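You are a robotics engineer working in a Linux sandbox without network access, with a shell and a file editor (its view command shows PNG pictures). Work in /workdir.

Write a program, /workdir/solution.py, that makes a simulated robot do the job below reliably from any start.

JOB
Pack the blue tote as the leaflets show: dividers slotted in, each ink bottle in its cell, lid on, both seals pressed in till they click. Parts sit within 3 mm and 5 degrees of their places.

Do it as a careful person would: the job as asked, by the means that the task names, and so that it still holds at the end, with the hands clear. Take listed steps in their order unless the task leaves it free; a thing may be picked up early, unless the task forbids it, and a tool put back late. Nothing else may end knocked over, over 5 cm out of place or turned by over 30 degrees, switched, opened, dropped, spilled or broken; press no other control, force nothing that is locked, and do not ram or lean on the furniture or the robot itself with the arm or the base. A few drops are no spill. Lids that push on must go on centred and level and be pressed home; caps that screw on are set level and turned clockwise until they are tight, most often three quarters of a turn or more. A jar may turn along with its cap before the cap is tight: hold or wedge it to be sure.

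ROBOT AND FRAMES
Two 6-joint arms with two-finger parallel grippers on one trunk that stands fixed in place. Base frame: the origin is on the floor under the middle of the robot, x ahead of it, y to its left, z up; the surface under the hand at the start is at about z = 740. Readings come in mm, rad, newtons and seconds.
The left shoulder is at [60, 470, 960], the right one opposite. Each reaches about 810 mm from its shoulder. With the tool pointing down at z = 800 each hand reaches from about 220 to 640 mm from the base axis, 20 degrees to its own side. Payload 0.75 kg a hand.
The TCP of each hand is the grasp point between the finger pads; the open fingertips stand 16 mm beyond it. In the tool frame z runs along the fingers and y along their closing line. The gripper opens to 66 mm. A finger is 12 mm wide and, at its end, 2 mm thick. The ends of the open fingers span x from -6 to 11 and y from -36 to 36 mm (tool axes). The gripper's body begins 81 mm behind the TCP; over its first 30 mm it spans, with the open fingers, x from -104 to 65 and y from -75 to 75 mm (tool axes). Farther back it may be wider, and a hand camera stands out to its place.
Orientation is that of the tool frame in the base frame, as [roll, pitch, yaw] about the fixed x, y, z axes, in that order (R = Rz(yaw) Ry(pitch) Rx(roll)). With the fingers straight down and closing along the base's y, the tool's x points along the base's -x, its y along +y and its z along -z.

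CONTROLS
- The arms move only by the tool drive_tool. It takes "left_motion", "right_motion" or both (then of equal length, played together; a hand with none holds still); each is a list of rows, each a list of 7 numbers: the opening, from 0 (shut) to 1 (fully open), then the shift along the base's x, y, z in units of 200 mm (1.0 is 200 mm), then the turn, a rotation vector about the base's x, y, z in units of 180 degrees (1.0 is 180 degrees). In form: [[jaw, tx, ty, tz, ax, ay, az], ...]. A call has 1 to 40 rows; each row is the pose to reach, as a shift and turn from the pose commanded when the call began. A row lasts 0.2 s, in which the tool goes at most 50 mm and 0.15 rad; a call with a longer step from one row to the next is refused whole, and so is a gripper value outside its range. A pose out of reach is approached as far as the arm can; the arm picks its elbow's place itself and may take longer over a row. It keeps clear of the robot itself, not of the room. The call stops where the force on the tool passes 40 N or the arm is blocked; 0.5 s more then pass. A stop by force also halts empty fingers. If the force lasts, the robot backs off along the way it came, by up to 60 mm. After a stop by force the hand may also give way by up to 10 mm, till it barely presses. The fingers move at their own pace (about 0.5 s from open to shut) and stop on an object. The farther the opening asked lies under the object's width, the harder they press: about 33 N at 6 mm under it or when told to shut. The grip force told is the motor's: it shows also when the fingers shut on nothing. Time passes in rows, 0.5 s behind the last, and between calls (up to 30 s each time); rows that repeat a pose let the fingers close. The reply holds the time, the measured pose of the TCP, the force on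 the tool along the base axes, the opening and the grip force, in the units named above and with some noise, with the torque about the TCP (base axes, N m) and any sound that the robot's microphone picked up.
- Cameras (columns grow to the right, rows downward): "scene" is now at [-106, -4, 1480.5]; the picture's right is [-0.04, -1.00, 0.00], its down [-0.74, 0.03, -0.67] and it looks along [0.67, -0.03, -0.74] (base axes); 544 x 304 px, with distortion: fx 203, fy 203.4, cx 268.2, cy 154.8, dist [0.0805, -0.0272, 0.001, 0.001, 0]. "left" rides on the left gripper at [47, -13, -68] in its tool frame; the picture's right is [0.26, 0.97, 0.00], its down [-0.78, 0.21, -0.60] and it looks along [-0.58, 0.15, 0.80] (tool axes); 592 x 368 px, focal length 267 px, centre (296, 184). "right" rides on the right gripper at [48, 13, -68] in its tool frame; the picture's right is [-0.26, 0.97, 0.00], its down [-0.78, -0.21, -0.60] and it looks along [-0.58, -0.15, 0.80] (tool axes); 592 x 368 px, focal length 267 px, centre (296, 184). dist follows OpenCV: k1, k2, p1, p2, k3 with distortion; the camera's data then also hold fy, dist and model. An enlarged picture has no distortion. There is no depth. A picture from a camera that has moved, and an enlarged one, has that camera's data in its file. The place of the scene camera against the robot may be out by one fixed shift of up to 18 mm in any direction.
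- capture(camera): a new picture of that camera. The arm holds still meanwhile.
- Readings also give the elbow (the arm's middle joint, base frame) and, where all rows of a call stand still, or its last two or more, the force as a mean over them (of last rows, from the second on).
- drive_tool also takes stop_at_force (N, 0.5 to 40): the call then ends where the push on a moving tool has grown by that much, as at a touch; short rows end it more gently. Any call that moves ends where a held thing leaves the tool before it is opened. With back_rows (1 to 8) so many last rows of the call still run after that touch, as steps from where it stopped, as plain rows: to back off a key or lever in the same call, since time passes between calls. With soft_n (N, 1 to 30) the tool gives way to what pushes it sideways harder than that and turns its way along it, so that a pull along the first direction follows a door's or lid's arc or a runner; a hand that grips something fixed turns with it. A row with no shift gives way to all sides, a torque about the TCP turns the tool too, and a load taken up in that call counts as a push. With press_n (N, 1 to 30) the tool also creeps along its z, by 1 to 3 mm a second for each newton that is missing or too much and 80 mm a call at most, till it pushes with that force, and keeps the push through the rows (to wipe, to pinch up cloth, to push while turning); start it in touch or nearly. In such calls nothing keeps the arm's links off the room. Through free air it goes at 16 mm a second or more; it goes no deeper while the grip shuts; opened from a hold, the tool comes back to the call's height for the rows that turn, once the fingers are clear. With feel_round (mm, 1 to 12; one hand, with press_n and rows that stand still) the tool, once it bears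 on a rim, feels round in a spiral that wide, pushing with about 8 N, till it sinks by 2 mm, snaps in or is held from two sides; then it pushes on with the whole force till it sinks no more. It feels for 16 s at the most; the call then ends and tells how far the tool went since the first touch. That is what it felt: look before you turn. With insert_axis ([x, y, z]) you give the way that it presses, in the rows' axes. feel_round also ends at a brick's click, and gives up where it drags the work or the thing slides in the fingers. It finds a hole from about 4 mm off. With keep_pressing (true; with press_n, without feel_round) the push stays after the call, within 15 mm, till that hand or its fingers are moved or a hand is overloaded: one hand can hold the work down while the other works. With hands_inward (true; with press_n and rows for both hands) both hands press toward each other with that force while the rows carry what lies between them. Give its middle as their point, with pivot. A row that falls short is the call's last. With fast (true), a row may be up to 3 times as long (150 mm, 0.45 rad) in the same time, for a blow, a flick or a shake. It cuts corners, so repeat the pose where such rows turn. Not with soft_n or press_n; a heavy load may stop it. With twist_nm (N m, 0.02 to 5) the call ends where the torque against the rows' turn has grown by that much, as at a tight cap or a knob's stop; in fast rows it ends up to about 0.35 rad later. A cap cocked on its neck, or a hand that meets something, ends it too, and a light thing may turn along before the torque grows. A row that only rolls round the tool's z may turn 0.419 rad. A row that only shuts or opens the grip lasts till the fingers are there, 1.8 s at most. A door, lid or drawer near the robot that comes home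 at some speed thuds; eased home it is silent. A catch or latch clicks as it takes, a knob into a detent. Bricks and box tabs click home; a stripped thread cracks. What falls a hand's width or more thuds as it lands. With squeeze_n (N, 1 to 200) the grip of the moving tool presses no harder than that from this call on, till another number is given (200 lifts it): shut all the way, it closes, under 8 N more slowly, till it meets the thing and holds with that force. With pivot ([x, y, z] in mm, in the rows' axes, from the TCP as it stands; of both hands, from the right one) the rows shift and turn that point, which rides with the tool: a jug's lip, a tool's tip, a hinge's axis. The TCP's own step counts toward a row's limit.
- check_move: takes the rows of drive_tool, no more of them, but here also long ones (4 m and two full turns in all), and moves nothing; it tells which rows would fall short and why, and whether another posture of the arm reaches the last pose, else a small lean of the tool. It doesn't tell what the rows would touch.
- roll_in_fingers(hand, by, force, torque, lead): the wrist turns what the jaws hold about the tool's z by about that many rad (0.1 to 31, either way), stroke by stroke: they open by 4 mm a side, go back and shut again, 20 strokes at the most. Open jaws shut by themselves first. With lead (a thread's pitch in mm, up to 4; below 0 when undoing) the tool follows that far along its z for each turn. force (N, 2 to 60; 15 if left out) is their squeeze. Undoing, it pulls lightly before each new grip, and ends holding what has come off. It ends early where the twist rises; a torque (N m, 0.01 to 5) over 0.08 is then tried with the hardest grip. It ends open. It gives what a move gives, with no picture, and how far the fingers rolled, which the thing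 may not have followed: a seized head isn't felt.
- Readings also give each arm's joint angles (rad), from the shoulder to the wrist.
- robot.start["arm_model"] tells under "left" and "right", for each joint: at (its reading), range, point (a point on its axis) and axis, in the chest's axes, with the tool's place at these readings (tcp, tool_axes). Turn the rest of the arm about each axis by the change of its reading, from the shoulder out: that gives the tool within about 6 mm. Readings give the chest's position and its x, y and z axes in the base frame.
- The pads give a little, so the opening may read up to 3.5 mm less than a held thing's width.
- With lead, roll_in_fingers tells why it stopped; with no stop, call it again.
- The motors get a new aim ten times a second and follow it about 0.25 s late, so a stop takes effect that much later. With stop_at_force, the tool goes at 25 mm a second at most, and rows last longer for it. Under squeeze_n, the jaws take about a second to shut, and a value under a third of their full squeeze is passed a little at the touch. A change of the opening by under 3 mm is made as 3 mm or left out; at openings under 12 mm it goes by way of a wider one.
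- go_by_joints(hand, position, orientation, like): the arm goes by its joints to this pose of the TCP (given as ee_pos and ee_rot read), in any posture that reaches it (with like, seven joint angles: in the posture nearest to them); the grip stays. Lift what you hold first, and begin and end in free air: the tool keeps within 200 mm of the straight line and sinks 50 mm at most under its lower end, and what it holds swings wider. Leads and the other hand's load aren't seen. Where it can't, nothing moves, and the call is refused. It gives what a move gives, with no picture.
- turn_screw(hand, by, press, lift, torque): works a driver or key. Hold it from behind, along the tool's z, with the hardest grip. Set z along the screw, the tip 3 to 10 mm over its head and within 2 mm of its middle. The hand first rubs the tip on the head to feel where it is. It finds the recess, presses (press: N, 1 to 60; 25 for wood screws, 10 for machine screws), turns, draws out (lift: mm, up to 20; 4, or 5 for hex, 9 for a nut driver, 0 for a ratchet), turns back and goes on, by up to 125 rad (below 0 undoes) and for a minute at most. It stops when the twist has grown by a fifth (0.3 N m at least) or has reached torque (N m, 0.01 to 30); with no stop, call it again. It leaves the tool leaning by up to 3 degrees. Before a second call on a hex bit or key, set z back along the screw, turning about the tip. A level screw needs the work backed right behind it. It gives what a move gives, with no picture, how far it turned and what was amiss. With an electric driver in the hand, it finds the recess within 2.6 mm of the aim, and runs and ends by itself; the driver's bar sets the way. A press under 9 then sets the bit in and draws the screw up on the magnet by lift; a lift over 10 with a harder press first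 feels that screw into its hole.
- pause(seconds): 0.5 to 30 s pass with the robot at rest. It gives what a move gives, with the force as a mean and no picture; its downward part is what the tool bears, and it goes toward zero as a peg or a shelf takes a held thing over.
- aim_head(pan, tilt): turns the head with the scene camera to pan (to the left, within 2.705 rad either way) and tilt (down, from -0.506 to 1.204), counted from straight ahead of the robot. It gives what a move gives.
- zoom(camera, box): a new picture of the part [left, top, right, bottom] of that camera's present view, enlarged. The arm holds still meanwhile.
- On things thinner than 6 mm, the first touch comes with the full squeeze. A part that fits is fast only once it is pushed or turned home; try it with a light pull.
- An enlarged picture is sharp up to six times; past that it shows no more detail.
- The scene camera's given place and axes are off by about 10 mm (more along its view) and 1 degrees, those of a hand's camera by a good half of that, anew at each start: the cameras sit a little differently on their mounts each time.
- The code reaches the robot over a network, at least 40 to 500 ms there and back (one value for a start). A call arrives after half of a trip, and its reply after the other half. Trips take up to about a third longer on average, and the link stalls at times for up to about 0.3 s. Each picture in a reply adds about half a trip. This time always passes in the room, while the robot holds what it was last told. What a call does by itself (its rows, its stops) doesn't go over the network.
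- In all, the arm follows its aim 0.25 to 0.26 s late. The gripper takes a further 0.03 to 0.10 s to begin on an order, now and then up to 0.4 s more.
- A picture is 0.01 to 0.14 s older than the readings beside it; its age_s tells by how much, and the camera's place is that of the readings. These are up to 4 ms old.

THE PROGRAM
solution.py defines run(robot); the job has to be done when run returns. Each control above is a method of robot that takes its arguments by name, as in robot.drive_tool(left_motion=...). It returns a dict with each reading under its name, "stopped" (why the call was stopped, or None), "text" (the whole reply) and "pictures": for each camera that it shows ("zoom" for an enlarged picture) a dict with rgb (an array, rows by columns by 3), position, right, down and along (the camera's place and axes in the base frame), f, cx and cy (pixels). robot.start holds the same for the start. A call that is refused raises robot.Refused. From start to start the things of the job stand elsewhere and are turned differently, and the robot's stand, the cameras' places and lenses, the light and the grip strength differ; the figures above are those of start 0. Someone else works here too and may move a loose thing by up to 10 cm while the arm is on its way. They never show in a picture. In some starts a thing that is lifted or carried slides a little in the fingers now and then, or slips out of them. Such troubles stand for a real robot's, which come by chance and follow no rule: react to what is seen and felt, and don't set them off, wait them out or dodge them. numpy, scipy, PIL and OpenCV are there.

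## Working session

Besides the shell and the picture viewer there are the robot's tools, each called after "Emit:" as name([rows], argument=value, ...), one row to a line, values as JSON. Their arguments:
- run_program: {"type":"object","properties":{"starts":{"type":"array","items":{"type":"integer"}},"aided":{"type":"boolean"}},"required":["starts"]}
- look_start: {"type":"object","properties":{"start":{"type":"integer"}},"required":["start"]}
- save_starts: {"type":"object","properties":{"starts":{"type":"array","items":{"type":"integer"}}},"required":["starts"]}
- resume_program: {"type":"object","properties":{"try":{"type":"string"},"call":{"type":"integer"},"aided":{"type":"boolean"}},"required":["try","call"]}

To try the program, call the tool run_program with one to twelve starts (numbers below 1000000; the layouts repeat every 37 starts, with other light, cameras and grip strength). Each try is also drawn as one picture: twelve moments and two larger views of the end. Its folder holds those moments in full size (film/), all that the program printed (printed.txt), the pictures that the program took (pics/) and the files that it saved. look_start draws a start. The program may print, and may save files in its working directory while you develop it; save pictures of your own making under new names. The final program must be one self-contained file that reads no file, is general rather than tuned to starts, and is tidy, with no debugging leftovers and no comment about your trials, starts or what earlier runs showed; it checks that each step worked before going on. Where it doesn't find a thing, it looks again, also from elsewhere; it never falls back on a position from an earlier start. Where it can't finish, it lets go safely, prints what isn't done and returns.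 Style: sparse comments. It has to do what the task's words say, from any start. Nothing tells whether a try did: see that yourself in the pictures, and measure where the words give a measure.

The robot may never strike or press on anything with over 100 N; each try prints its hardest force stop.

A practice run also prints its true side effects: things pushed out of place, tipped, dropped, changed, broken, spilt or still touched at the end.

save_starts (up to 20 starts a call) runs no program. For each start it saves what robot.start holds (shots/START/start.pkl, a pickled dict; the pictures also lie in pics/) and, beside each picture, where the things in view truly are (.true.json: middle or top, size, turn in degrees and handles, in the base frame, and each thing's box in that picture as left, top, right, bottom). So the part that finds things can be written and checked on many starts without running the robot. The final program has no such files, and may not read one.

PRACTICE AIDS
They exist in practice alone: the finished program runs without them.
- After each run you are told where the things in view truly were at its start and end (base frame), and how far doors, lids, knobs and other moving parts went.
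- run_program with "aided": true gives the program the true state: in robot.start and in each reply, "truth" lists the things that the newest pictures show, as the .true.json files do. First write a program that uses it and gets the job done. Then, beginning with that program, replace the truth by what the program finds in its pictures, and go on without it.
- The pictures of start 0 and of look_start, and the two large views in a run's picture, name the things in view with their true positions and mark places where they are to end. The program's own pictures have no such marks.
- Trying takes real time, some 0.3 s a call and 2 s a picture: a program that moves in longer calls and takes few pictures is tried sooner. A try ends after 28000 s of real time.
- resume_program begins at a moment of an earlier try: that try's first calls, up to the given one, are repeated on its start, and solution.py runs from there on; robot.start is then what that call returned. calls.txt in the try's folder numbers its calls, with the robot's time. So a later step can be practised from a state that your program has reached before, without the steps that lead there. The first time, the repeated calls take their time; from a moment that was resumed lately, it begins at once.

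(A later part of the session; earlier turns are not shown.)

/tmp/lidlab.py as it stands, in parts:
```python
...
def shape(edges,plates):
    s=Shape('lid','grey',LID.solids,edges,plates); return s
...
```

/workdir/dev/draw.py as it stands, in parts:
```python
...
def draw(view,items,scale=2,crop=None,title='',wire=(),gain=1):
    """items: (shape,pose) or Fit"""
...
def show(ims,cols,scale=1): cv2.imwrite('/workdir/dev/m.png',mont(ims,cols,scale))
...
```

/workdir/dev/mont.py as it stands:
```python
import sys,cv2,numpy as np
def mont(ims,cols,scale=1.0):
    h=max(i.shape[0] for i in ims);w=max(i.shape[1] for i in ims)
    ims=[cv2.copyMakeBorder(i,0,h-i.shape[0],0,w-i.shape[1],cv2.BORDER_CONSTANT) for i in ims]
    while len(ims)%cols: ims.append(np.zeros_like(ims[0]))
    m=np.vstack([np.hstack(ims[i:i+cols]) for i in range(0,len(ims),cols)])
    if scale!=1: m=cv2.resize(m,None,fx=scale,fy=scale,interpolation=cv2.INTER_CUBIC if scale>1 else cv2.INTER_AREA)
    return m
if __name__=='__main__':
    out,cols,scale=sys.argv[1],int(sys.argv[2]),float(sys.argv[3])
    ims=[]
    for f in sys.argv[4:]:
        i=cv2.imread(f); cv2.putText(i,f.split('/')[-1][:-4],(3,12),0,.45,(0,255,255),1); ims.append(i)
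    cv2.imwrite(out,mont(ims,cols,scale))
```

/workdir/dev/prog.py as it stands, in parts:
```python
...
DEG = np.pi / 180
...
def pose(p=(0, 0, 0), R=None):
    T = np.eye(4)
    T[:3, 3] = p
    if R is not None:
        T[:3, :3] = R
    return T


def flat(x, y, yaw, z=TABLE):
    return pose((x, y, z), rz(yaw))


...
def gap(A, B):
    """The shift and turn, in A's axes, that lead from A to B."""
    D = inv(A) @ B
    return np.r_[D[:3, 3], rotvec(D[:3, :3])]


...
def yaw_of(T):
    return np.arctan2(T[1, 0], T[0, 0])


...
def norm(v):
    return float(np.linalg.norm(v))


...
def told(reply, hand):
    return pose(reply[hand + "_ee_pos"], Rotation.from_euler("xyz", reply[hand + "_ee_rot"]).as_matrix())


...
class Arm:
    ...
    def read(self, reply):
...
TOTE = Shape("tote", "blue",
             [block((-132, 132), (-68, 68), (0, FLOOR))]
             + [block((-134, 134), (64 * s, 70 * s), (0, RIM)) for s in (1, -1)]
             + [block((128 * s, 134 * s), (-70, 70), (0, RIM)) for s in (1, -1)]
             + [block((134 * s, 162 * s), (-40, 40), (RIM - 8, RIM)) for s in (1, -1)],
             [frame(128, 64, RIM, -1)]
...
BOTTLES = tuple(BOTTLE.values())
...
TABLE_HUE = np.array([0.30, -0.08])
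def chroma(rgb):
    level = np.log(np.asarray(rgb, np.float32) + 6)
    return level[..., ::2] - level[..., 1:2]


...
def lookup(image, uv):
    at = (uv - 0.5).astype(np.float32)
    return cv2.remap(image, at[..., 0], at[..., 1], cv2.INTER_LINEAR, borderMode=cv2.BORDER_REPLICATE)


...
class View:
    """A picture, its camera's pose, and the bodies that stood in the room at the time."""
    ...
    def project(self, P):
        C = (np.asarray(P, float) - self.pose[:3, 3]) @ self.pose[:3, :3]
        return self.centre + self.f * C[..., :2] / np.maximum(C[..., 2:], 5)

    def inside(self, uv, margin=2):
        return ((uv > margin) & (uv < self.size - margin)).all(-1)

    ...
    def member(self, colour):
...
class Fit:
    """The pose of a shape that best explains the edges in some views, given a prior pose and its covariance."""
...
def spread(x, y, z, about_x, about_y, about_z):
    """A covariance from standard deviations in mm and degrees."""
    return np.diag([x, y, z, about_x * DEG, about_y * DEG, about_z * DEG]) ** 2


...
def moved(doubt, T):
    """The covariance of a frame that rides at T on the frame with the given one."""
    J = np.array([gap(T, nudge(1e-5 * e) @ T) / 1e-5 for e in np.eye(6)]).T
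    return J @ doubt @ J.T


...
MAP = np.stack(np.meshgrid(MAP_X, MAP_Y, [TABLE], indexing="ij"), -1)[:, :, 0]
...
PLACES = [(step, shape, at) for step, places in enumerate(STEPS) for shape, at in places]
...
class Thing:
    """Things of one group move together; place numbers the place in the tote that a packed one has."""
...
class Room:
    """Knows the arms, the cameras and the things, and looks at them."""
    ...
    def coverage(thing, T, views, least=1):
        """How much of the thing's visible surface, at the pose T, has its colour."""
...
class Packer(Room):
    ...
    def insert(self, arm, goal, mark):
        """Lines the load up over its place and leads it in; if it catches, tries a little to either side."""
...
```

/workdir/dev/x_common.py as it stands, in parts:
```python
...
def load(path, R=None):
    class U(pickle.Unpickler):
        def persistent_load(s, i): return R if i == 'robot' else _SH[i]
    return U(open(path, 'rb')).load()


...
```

```bash
cd /workdir && for s in 555 556 557 558 559 560 561 562 563 564 565 566; do echo "$s: $(grep go_by runs/044_start$s/calls.txt | awk '{printf "%s@%s ", $1,$2}')"; done; cat runs/044_start564/printed.txt; ls dev; cat dev/draw.py | head -60
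```

```text
555: 1@1.7 2@3.4 
556: 1@1.7 2@3.5 
557: 1@1.7 2@3.5 
558: 1@1.7 2@3.8 
559: 1@1.7 2@3.5 
560: 1@1.8 2@4.0 
561: 1@1.7 2@3.6 
562: 1@1.7 2@3.5 
563: 1@1.9 2@4.1 
564: 1@2.0 2@3.9 443@774.6 534@918.3 
565: 1@1.9 2@3.8 475@842.7 
566: 1@1.8 2@3.7 
trying again: the arm was stopped
trying again: the arm was stopped
the tote is packed and sealed
all_scene.py
build.py
bystanders.py
cells.py
colstat.pkl
colstat.py
draw.py
ed.py
edge0.py
final.py
fit_arm.py
fit_fing.py
fit_tote.py
harness.py
j0.py
kin0.py
layouts.png
layouts.py
lib0.py
m.png
mont.py
mounts.pkl
moves.py
names.py
offplan.py
offplan2.py
offsee.py
plot.py
prog.py
rig1.pkl
rig3.pkl
rig6.pkl
showlog.py
sl.sh
t.py
tote_fits.pkl
x_1.py
x_2.py
x_3.py
x_4.py
x_5.py
x_6.py
x_close.py
x_common.py
x_drop.py
x_id.py
x_move.py
x_spy.py
import sys; sys.path.insert(0,'/workdir/dev')
from prog import *
from mont import mont
import pickle,glob
np.set_printoptions(precision=2,suppress=True,linewidth=180)
def draw(view,items,scale=2,crop=None,title='',wire=(),gain=1):
    """items: (shape,pose) or Fit"""
    im=cv2.resize(np.clip(view.rgb[:,:,::-1]*gain,0,255).astype(np.uint8),None,fx=scale,fy=scale,interpolation=cv2.INTER_CUBIC); allp=[]
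    for it in items:
        if not isinstance(it,Fit):
            f=Fit.__new__(Fit); f.shape,f.pose=it[:2]; f.but=it[2] if len(it)>2 else None; it=f
        E=it.visible(view)
        if len(E)==0: continue
        uv=view.project(apply(it.pose,E[:,:3]))*scale; allp.append(uv)
        for p in uv: cv2.circle(im,(int((p[0]-.5)*16),int((p[1]-.5)*16)),14,(0,255,0) if it.shape.colour!='green' else (255,0,255),-1,cv2.LINE_AA,4)
    for sh,T in wire:
        for s in sh.solids:
            uv=view.project(apply(T,s.corners))*scale; allp.append(uv)
            cv2.polylines(im,[cv2.convexHull(np.clip(uv,-5000,5000).astype(np.int32))],True,(0,255,255),1,cv2.LINE_AA)
    if crop is not None and allp:
        c=np.vstack(allp); c=(c.min(0)+c.max(0))/2; w,h=crop; x=int(np.clip(c[0]-w/2,0,max(0,im.shape[1]-w))); y=int(np.clip(c[1]-h/2,0,max(0,im.shape[0]-h))); im=im[y:y+h,x:x+w].copy()
    cv2.putText(im,title,(3,12),0,.45,(0,255,255),1); return im
def show(ims,cols,scale=1): cv2.imwrite('/workdir/dev/m.png',mont(ims,cols,scale))
class End(BaseException): pass
import json,os
exec(open('/workdir/dev/x_common.py').read())
class Replay:
    """replays the calls of a run from call number n on (n = a checkpoint)"""
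    class Refused(Exception): pass
    def __init__(s,run,n=0,upto=10**9,base=0):
        s.dir=glob.glob(f'/workdir/runs/{run}*')[0]; s.log=[l for l in pickle.load(open(s.dir+'/rec.pkl','rb')) if not isinstance(l[2],str)]; s.i=n-base; s.upto=upto-base; s.b0=base; s.truth=None
    def pictures(s,n):
        out={}
        shots=[i+1+s.b0 for i,l in enumerate(s.log) if l[0] in ('capture','zoom')]
        files=sorted((f for f in glob.glob(s.dir+'/pics/*.png') if not f.split('/')[-1].startswith('000')),key=lambda f:int(f.split('/')[-1].split('_')[0]))
        files=files[len(files)-len(shots):]
        for f in [files[shots.index(n)]] if n in shots else []:
            p=json.load(open(f[:-3]+'json')); p['rgb']=cv2.imread(f)[:,:,::-1]; out[f[:-4].split('_')[-1]]=p
        return out
    def __getattr__(s,name):
        if name.startswith('__'): raise AttributeError(name)
        def call(**k):
            if s.i>=min(s.upto,len(s.log)) or s.log[s.i][0]!=name: raise End(s.i+s.b0,name)
            r=s.log[s.i][2]; s.i+=1; s.truth=r.get('truth') or s.truth
            return dict(r,pictures=s.pictures(s.i+s.b0))
        return call
def resumed(run,n,upto=10**9,base=0):
    R=Replay(run,n,upto,base); return R,load(R.dir+'/room%d.pkl'%n,R)
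FITS=[]
_init=Fit.__init__
def _spy(s,shape,prior,*a,**k): _init(s,shape,prior,*a,**k); s.prior=prior; FITS.append(s)
Fit.__init__=_spy
def rect(view,T,u,v,ur,vr,s=6,grid=10,title='',gain=1.3,o=(0,0,0)):
    """rectify onto plane o+a*u+b*v in frame T"""
    a=np.arange(ur[0],ur[1],1/s)+.5/s; b=np.arange(vr[1],vr[0],-1/s)-.5/s
    P=apply(T,np.array(o)+a[None,:,None]*np.array(u,float)+b[:,None,None]*np.array(v,float))
    at=(view.project(P)-.5).astype(np.float32); im=np.clip(cv2.remap(view.rgb,at[...,0],at[...,1],cv2.INTER_CUBIC)[:,:,::-1]*gain,0,255).astype(np.uint8).copy()
    for x in np.arange(np.ceil(ur[0]/grid)*grid,ur[1],grid):
        for y in np.arange(np.ceil(vr[0]/grid)*grid,vr[1],grid): cv2.circle(im,(int((x-ur[0])*s),int((vr[1]-y)*s)),1,(255,255,255),-1)
        if round(x/grid)%2==0: cv2.putText(im,'%d'%x,(int((x-ur[0])*s)-8,im.shape[0]-3),0,.35,(0,255,255))
```

```bash
cd /workdir && sed -n 425,450p runs/044_start564/calls.txt; echo; sed -n 520,540p runs/044_start564/calls.txt; echo; sed -n 460,480p runs/044_start565/calls.txt; ls runs/044_start564/pics | grep png | awk -F_ '$1>420 && $1<460' | tr '\n' ' '; grep -l "arm was stopped" runs/04[0-3]*/printed.txt; cat dev/mont.py; cat dev/final.py
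```

```text
425 745.4 s zoom
426 745.7 s zoom
427 750.1 s drive_tool
428 750.3 s zoom
429 753.6 s drive_tool
430 753.8 s capture
431 754.1 s zoom
432 755.6 s drive_tool
433 757.3 s drive_tool
434 758.8 s drive_tool
435 760.8 s drive_tool
436 762.5 s drive_tool
437 764.3 s drive_tool
438 766.2 s drive_tool
439 768.5 s drive_tool
440 770.2 s drive_tool
441 771.9 s drive_tool
442 773.7 s drive_tool
443 774.6 s go_by_joints
444 778.0 s drive_tool
445 779.6 s drive_tool
446 779.8 s zoom
447 780.1 s zoom
448 780.4 s zoom
449 780.9 s zoom
450 781.2 s zoom

520 896.5 s drive_tool
521 896.8 s capture
522 897.1 s zoom
523 898.8 s drive_tool
524 900.5 s drive_tool
525 902.6 s drive_tool
526 904.1 s drive_tool
527 906.0 s drive_tool
528 907.8 s drive_tool
529 909.7 s drive_tool
530 912.2 s drive_tool
531 914.0 s drive_tool
532 915.7 s drive_tool
533 917.4 s drive_tool
534 918.3 s go_by_joints
535 922.4 s drive_tool
536 923.9 s drive_tool
537 924.1 s zoom
538 924.5 s zoom
539 924.8 s zoom
540 925.5 s zoom

460 817.1 s capture
461 817.5 s zoom
462 819.2 s drive_tool
463 821.4 s drive_tool
464 823.3 s drive_tool
465 824.9 s drive_tool
466 826.5 s drive_tool
467 828.3 s drive_tool
468 829.9 s drive_tool
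469 831.7 s drive_tool
470 833.6 s drive_tool
471 836.2 s drive_tool
472 838.2 s drive_tool
473 840.0 s drive_tool
474 841.7 s drive_tool
475 842.7 s go_by_joints
476 846.4 s drive_tool
477 848.0 s drive_tool
478 848.2 s zoom
479 848.7 s zoom
480 849.1 s zoom
429_zoom.png 430_zoom.png 431_zoom.png 432_zoom.png 433_zoom.png 434_zoom.png 435_zoom.png 438_right.png 440_right.png 441_zoom.png runs/040_start442/printed.txt
runs/040_start452/printed.txt
runs/040_start458/printed.txt
runs/040_start475/printed.txt
runs/041_start481/printed.txt
runs/041_start484/printed.txt
runs/041_start485/printed.txt
runs/043_start515/printed.txt
runs/043_start516/printed.txt
runs/043_start520/printed.txt
import sys,cv2,numpy as np
def mont(ims,cols,scale=1.0):
    h=max(i.shape[0] for i in ims);w=max(i.shape[1] for i in ims)
    ims=[cv2.copyMakeBorder(i,0,h-i.shape[0],0,w-i.shape[1],cv2.BORDER_CONSTANT) for i in ims]
    while len(ims)%cols: ims.append(np.zeros_like(ims[0]))
    m=np.vstack([np.hstack(ims[i:i+cols]) for i in range(0,len(ims),cols)])
    if scale!=1: m=cv2.resize(m,None,fx=scale,fy=scale,interpolation=cv2.INTER_CUBIC if scale>1 else cv2.INTER_AREA)
    return m
if __name__=='__main__':
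    out,cols,scale=sys.argv[1],int(sys.argv[2]),float(sys.argv[3])
    ims=[]
    for f in sys.argv[4:]:
        i=cv2.imread(f); cv2.putText(i,f.split('/')[-1][:-4],(3,12),0,.45,(0,255,255),1); ims.append(i)
    cv2.imwrite(out,mont(ims,cols,scale))
"""last true offsets of the packed parts in the tote's true frame (aided runs)"""
import sys; sys.path.insert(0,'/workdir/dev')
from draw import *
for d in sorted(glob.glob('/workdir/runs/%s*'%sys.argv[1])):
    log=[l for l in pickle.load(open(d+'/rec.pkl','rb')) if not isinstance(l[2],str)]
    out={}
    for i,l in enumerate(log):
        tr=l[2].get('truth'); t=[o for o in tr or [] if 'blue' in o['name']]
        if not t: continue
        T=flat(*t[0]['centre'][:2],wrap(t[0]['yaw']*DEG-np.pi/2,np.pi)+np.pi/2)
        for o in tr:
            p=apply(inv(T),o['centre'])
            for k,(st,sh,at) in enumerate(PLACES):
                key={'seal':'orange seal','lid':'lid'}.get(sh.name,sh.name.split()[0]); e=p-apply(at,sh.middle)
                if key in o['name'] and norm(e)<12: out[k]=(round(norm(e),1),o.get('tilt'),i)
    print(d[-8:],len(log),' '.join('%d:%s/%s'%(k,*out[k][:2]) for k in sorted(out)),'seen till',min([v[2] for v in out.values()],default=0))
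```

```bash
cd /workdir && cat > dev/around.py <<'E'
import sys,glob,cv2,numpy as np
sys.path.insert(0,'/workdir/dev')
from mont import mont
def shots(run):
    d='/workdir/runs/'+run
    calls=[l.split() for l in open(d+'/calls.txt')]
    n=[(int(c[0]),float(c[1])) for c in calls if c[3] in('capture','zoom')]
    f=sorted((f for f in glob.glob(d+'/pics/*.png') if not f.split('/')[-1].startswith('000')),key=lambda f:int(f.split('/')[-1].split('_')[0]))
    return list(zip(n,f[len(f)-len(n):])), len(n), len(f)
if __name__=='__main__':
    ims=[]
    for a in sys.argv[1:]:
        run,lo,hi=a.split(':'); s,n,m=shots(run)
        for (c,t),f in s:
            if int(lo)<=c<=int(hi):
                i=cv2.imread(f); k=min(420/i.shape[1],270/i.shape[0]); i=cv2.resize(i,None,fx=k,fy=k,interpolation=cv2.INTER_AREA); cv2.putText(i,'%s c%d %.0fs'%(run[-3:],c,t),(3,14),0,.5,(0,255,255),1); ims.append(i)
    print(n,m,len(ims)); cv2.imwrite('/workdir/dev/m.png',mont(ims,4))
E
python dev/around.py 044_start564:430:447 044_start564:521:538 044_start565:460:478
```

```text
369 369 11
```

View /workdir/dev/m.png

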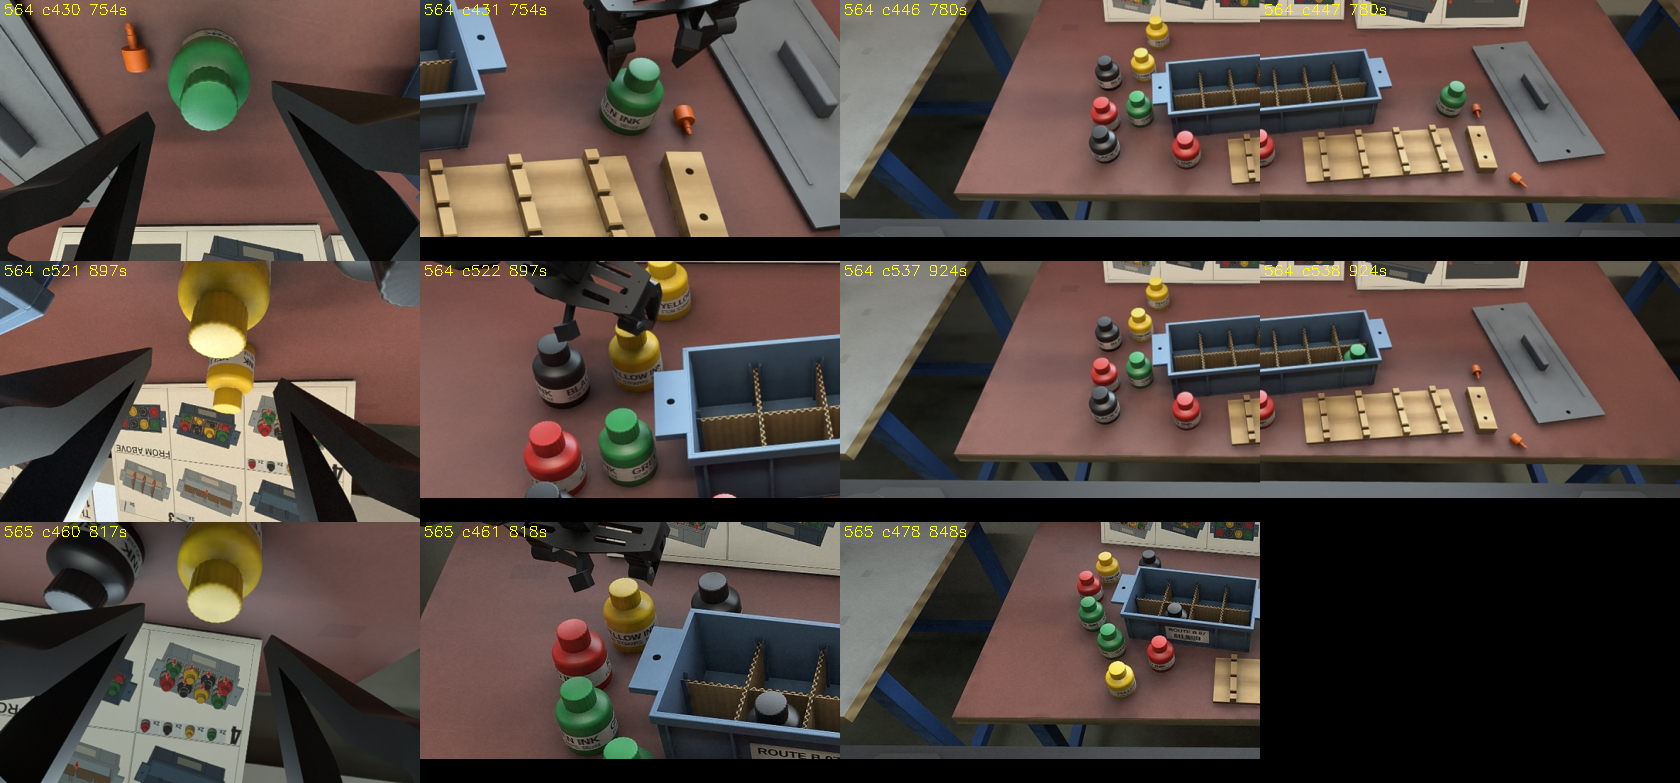

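```bash
cd /workdir && cat > dev/measure.py <<'E'
"""offsets of the packed parts, from the last three-camera look at the open tote (any run)"""
import sys; sys.path.insert(0,'/workdir/dev')
from draw import *
from around import shots
def view_of(f):
    p=json.load(open(f[:-3]+'json')); p['rgb']=cv2.imread(f)[:,:,::-1]
    pos=np.array(p['position']); name='scene' if pos[2]>1400 else 'left' if pos[1]>0 else 'right'
    return View(p,name)
def cast_of(d,name,S):
    for (c,t),f in S:
        v=view_of(f)
        if v.camera==name:
            P=MAP[40:240:5,130:630:5].reshape(-1,3); P=P[v.inside(v.project(P))]
            if len(P)<800: continue
            rgb=lookup(cv2.blur(v.rgb,(3,3)),v.project(P)[None])[0]; hue=chroma(rgb); m=TABLE_HUE
            for w in (.25,.15,.1,.08):
                b=np.linalg.norm(hue-m,axis=1)<w; m=np.median(hue[b],0) if b.any() else m
            if b.mean()>.3: return (m-TABLE_HUE).astype(np.float32),np.median(rgb[b,0])
def tote_in(v,yaws=(90,82,98,74,106)):
    ray=v.pose[:3,:3]@np.r_[(v.size/2-v.centre)/v.f,1]; p=v.pose[:3,3]+ray*(790-v.pose[2,3])/ray[2]
    best=None
    for y in yaws:
        T=flat(p[0],p[1],y*DEG)
        f=Fit(TOTE,T,moved(spread(10,10,10,2,2,4),pose(-TOTE.middle)),[v])
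        f=Fit(TOTE,f.pose,moved(spread(6,6,10,2,2,2),pose(-TOTE.middle)),[v])
        if best is None or f.score>best.score: best=f
        if best.share>.9: break
    return best
ims=[]
for d in sorted(glob.glob('/workdir/runs/%s*'%sys.argv[1])):
    run=d.split('/')[-1]; S,_,_=shots(run); casts={n:cast_of(d,n,S) for n in ('scene','left','right')}
    names=[]
    for (c,t),f in S:
        pos=json.load(open(f[:-3]+'json'))['position']; names.append(('scene' if pos[2]>1400 else 'left' if pos[1]>0 else 'right',f.endswith('zoom.png')))
    idx=[i for i in range(len(S)-2) if names[i:i+3]==[('scene',True),('left',True),('right',True)] and S[i+2][0][0]==S[i][0][0]+2]
    for i in idx[::-1]:
        vs=[view_of(S[k][1]) for k in (i,i+1,i+2)]
        for v in vs: v.cast,v.level=casts[v.camera]
        h,w=vs[0].rgb.shape[:2]
        if vs[0].member('green').__gt__(.6).mean()<.002 or vs[0].member('yellow').__gt__(.6).mean()<.002: continue
        f0=tote_in(vs[0])
        T=flat(f0.pose[0,3],f0.pose[1,3],yaw_of(f0.pose))
        vs[0].pose=T@inv(f0.pose)@vs[0].pose
        parts=[Thing(sh,T@at) for st,sh,at in PLACES if st<3]; tote=Thing(TOTE,T)
        vs[0].bodies=[(t,t.shape,t.pose) for t in parts+[tote]]
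        if not np.nanmin([Room.coverage(t,t.pose,vs[:1]) for t in parts if t.shape in BOTTLES and t.shape.colour!='black'])>.25: continue
        good=[vs[0]]
        for v in vs[1:]:
            f=tote_in(v,[yaw_of(T)/DEG+a for a in (0,5,-5)])
            if f.share>.7: v.pose=T@inv(f.pose)@v.pose; v.bodies=vs[0].bodies; good.append(v)
        out=[];fs=[]
        for t in parts:
            m=t.shape.middle; f=Fit(t.shape,t.pose,moved(spread(2,2,1,.5,.5,.5),pose(-m)),good,t); e=gap(t.pose@pose(m),f.pose@pose(m)); f.but=t; fs.append(f)
            out.append('%s%.1f%s'%(t.name[0],norm(e[:3]),'' if f.share>.5 else '?%.2f'%f.share))
        print(run,'t=%d'%S[i][0][1],'views',len(good),'tote',T[:2,3].round(),' '.join(out),flush=True)
        im=draw(vs[0],[],1,title=run); ims.append(cv2.resize(im,(420,int(420*im.shape[0]/im.shape[1])),interpolation=cv2.INTER_AREA)); break
    else: print(run,'no view')
show(ims,4)
E
time python dev/measure.py 044
```

```text
044_start555 t=1308 views 3 tote [524.  96.] l0.7 s2.8 s3.3 s4.0 g1.3 g0.5 y1.8 y0.7 b1.0 b1.2 r1.2 r1.4
044_start556 t=1339 views 2 tote [527.  10.] l1.0 s4.0 s3.1 s2.4 g0.9 g0.5 y1.0 y1.2 b0.6 b1.4 r0.7 r1.4
044_start557 t=1209 views 2 tote [532.  50.] l0.6 s3.5 s2.5 s0.3 g0.8 g0.8 y1.1 y0.7 b0.7 b1.0 r0.6 r0.7
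044_start558 t=1168 views 1 tote [450.  78.] l4.0 s0.5 s2.0 s0.5 g1.9 g1.1 y1.1 y0.6 b0.9 b1.4 r1.4 r0.4
044_start559 t=2400 views 3 tote [ 492. -145.] l0.9 s3.1 s2.1 s2.9 g1.7 g0.9 y1.0 y0.7 b1.7 b0.5 r0.7 r1.0
044_start560 t=1335 views 2 tote [489.  40.] l0.7 s2.0 s1.0 s1.6 g0.9 g0.7 y1.0 y1.3 b0.8 b1.1 r0.7 r1.1
044_start561 t=1087 views 2 tote [457.  22.] l1.3 s2.9 s3.4 s2.4 g1.0 g0.9 y1.0 y0.7 b0.7 b0.9 r0.7 r1.3
044_start562 t=1048 views 2 tote [512.  89.] l0.9 s2.2 s1.3 s1.5 g1.3 g1.0 y1.7 y1.1 b0.6 b0.4 r0.9 r0.5
044_start563 t=1322 views 2 tote [517. -18.] l0.7 s1.5 s1.5 s0.2 g1.2 g1.9 y0.7 y0.4 b0.4 b0.3 r0.8 r0.2
044_start564 t=1644 views 2 tote [494.  -8.] l0.6 s2.6 s2.0 s3.2 g0.9 g1.9 y1.1 y0.6 b0.8 b0.9 r0.8 r0.4
044_start565 t=1466 views 2 tote [484.  60.] l3.9 s1.4 s3.0 s1.6 g0.5 g0.5 y1.0 y0.8 b0.5 b0.8 r0.7 r0.7
044_start566 t=1610 views 2 tote [532.  16.] l1.7 s1.8 s2.9 s1.5 g0.7 g0.6 y0.8 y0.7 b0.7 b0.6 r1.4 r0.7
real	0m38.119s
user	1m4.383s
sys	0m0.618s
```

View /workdir/dev/m.png

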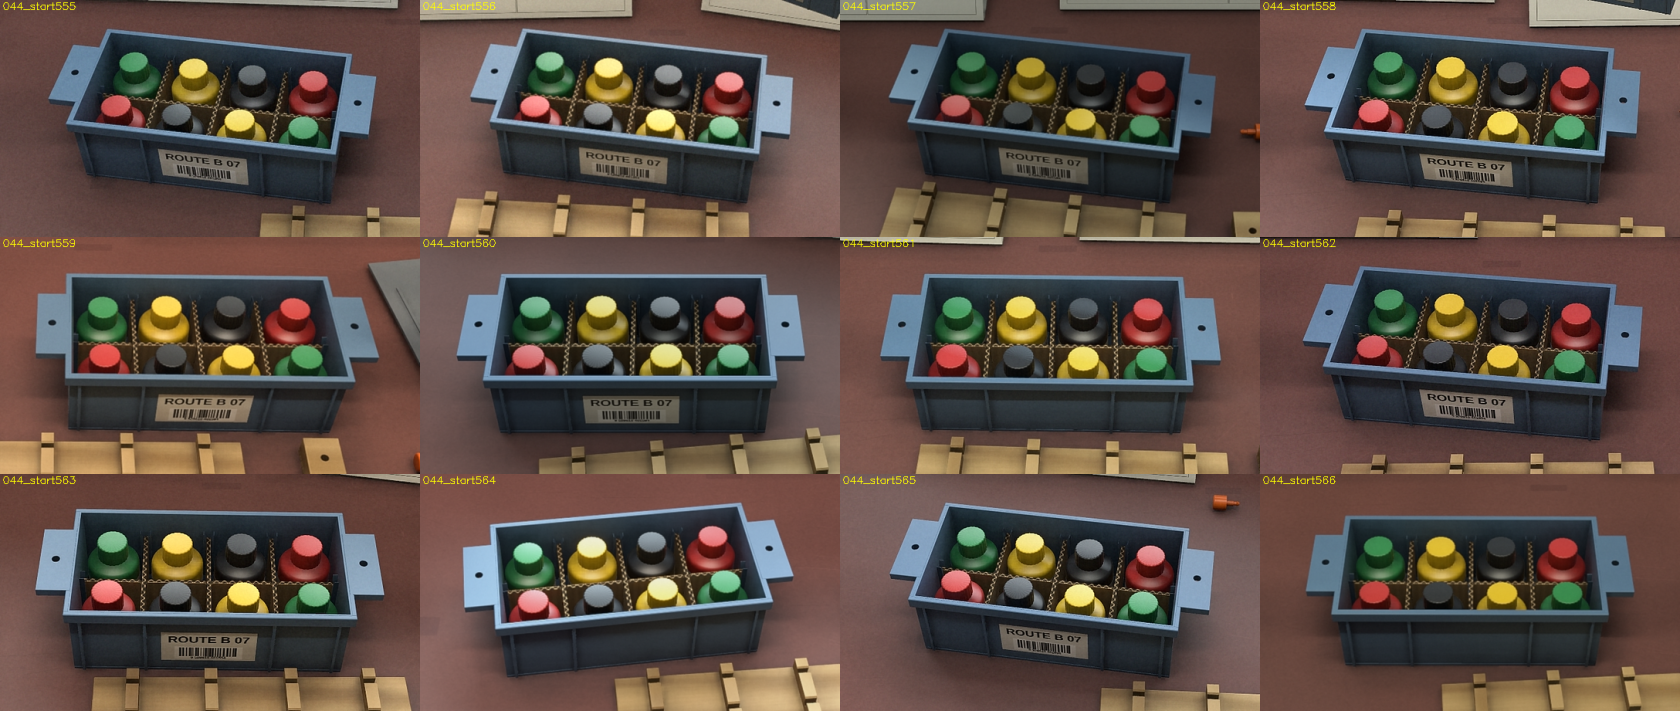

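```bash
cd /workdir && python - <<'E'
s=open('dev/measure.py').read()
s=s.replace("""        for t in parts:
            m=t.shape.middle; f=Fit(t.shape,t.pose,moved(spread(2,2,1,.5,.5,.5),pose(-m)),good,t);""","""        for t in parts[4:]:
            m=t.shape.middle; f=Fit(t.shape,t.pose,moved(spread(2,2,1,.5,.5,.5),pose(-m)),good,t);""")
s=s.replace("""        print(run,'t=%d'""","""        last=[k for k in idx if k>=i][-1]; a=view_of(S[last][1]); b=view_of(S[i][1])
        hit=lambda v,z:(lambda ray:v.told[:3,3]+ray*(z-v.told[2,3])/ray[2])(v.told[:3,:3]@np.r_[(v.size/2-v.centre)/v.f,1])
        out.append('| moved after %.0f |'%norm((hit(a,837)-hit(b,783))[:2]))
        for j in idx:
            ws=[view_of(S[k][1]) for k in (j,j+1,j+2)]
            for v in ws: v.cast,v.level=casts[v.camera]
            f0=tote_in(ws[0]); U=flat(f0.pose[0,3],f0.pose[1,3],yaw_of(f0.pose)); ws[0].pose=U@inv(f0.pose)@ws[0].pose
            ds=[Thing(sh,U@at) for st,sh,at in PLACES if st<2]; ws[0].bodies=[(t,t.shape,t.pose) for t in ds+[Thing(TOTE,U)]]
            if not np.nanmin([Room.coverage(t,t.pose,ws[:1]) for t in ds])>.45: continue
            g=[ws[0]]
            for v in ws[1:]:
                f=tote_in(v,[yaw_of(U)/DEG+a for a in (0,5,-5)])
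                if f.share>.7: v.pose=U@inv(f.pose)@v.pose; v.bodies=ws[0].bodies; g.append(v)
            fs=[Fit(t.shape,t.pose,moved(spread(1,1,3,.5,1,.5),pose(-t.shape.middle)),g,t) for t in ds]
            if min(f.share for f in fs)<.55: continue
            out.append('dividers t=%d'%S[j][0][1])
            for t,f in zip(ds,fs):
                e=gap(t.pose@pose(t.shape.middle),f.pose@pose(t.shape.middle)); out.append('%.1f(z%+.1f)'%(norm(e[:3]),e[2]))
            break
        print(run,'t=%d'""")
open('dev/measure.py','w').write(s)
E
time python dev/measure.py 044
```

```text
044_start555 t=1308 views 3 tote [524.  96.] g1.3 g0.5 y1.8 y0.7 b1.0 b1.2 r1.2 r1.4 | moved after 24 | dividers t=506 3.3(z-3.1) 3.6(z+0.4) 3.4(z+0.4) 3.5(z+0.3)
044_start556 t=1339 views 2 tote [527.  10.] g0.9 g0.5 y1.0 y1.2 b0.6 b1.4 r0.7 r1.4 | moved after 24 | dividers t=498 3.8(z-2.3) 1.2(z-1.2) 0.8(z-0.8) 1.9(z-1.8)
044_start557 t=1209 views 2 tote [532.  50.] g0.8 g0.8 y1.1 y0.7 b0.7 b1.0 r0.6 r0.7 | moved after 24 | dividers t=455 2.7(z-2.6) 3.2(z+0.4) 3.0(z-0.0) 3.3(z+0.2)
044_start558 t=1168 views 1 tote [450.  78.] g1.9 g1.1 y1.1 y0.6 b0.9 b1.4 r1.4 r0.4 | moved after 20 | dividers t=454 0.2(z-0.2) 0.5(z-0.2) 2.6(z-2.5) 0.9(z-0.9)
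044_start559 t=2400 views 3 tote [ 492. -145.] g1.7 g0.9 y1.0 y0.7 b1.7 b0.5 r0.7 r1.0 | moved after 24 | dividers t=584 0.9(z+0.5) 3.1(z-0.0) 2.2(z-1.6) 2.9(z-1.1)
044_start560 t=1335 views 2 tote [489.  40.] g0.9 g0.7 y1.0 y1.3 b0.8 b1.1 r0.7 r1.1 | moved after 22 | dividers t=524 0.4(z+0.1) 3.1(z-1.6) 2.1(z+0.2) 2.2(z+1.0)
044_start561 t=1087 views 2 tote [457.  22.] g1.0 g0.9 y1.0 y0.7 b0.7 b0.9 r0.7 r1.3 | moved after 21 | dividers t=486 1.2(z+0.5) 3.1(z+0.4) 3.0(z+0.1) 2.8(z+0.5)
044_start562 t=1048 views 2 tote [512.  89.] g1.3 g1.0 y1.7 y1.1 b0.6 b0.4 r0.9 r0.5 | moved after 23 | dividers t=424 0.8(z+0.0) 2.4(z+0.9) 1.8(z+0.8) 3.2(z+1.0)
044_start563 t=1322 views 2 tote [517. -18.] g1.2 g1.9 y0.7 y0.4 b0.4 b0.3 r0.8 r0.2 | moved after 23 | dividers t=489 0.8(z-0.2) 1.4(z+0.7) 1.8(z+0.9) 2.8(z+0.8)
044_start564 t=1644 views 2 tote [494.  -8.] g0.9 g1.9 y1.1 y0.6 b0.8 b0.9 r0.8 r0.4 | moved after 22 | dividers t=486 1.0(z+0.6) 2.8(z+0.4) 2.8(z+0.5) 2.7(z+0.5)
044_start565 t=1466 views 2 tote [484.  60.] g0.5 g0.5 y1.0 y0.8 b0.5 b0.8 r0.7 r0.7 | moved after 23 | dividers t=495 1.1(z+0.7) 3.2(z-0.2) 3.4(z+0.5) 3.0(z+0.1)
044_start566 t=1610 views 2 tote [532.  16.] g0.7 g0.6 y0.8 y0.7 b0.7 b0.6 r1.4 r0.7 | moved after 24 | dividers t=656 2.0(z-2.0) 3.0(z+0.4) 3.0(z+0.2) 3.1(z-1.1)
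real	1m12.094s
user	2m9.510s
sys	0m1.053s
```

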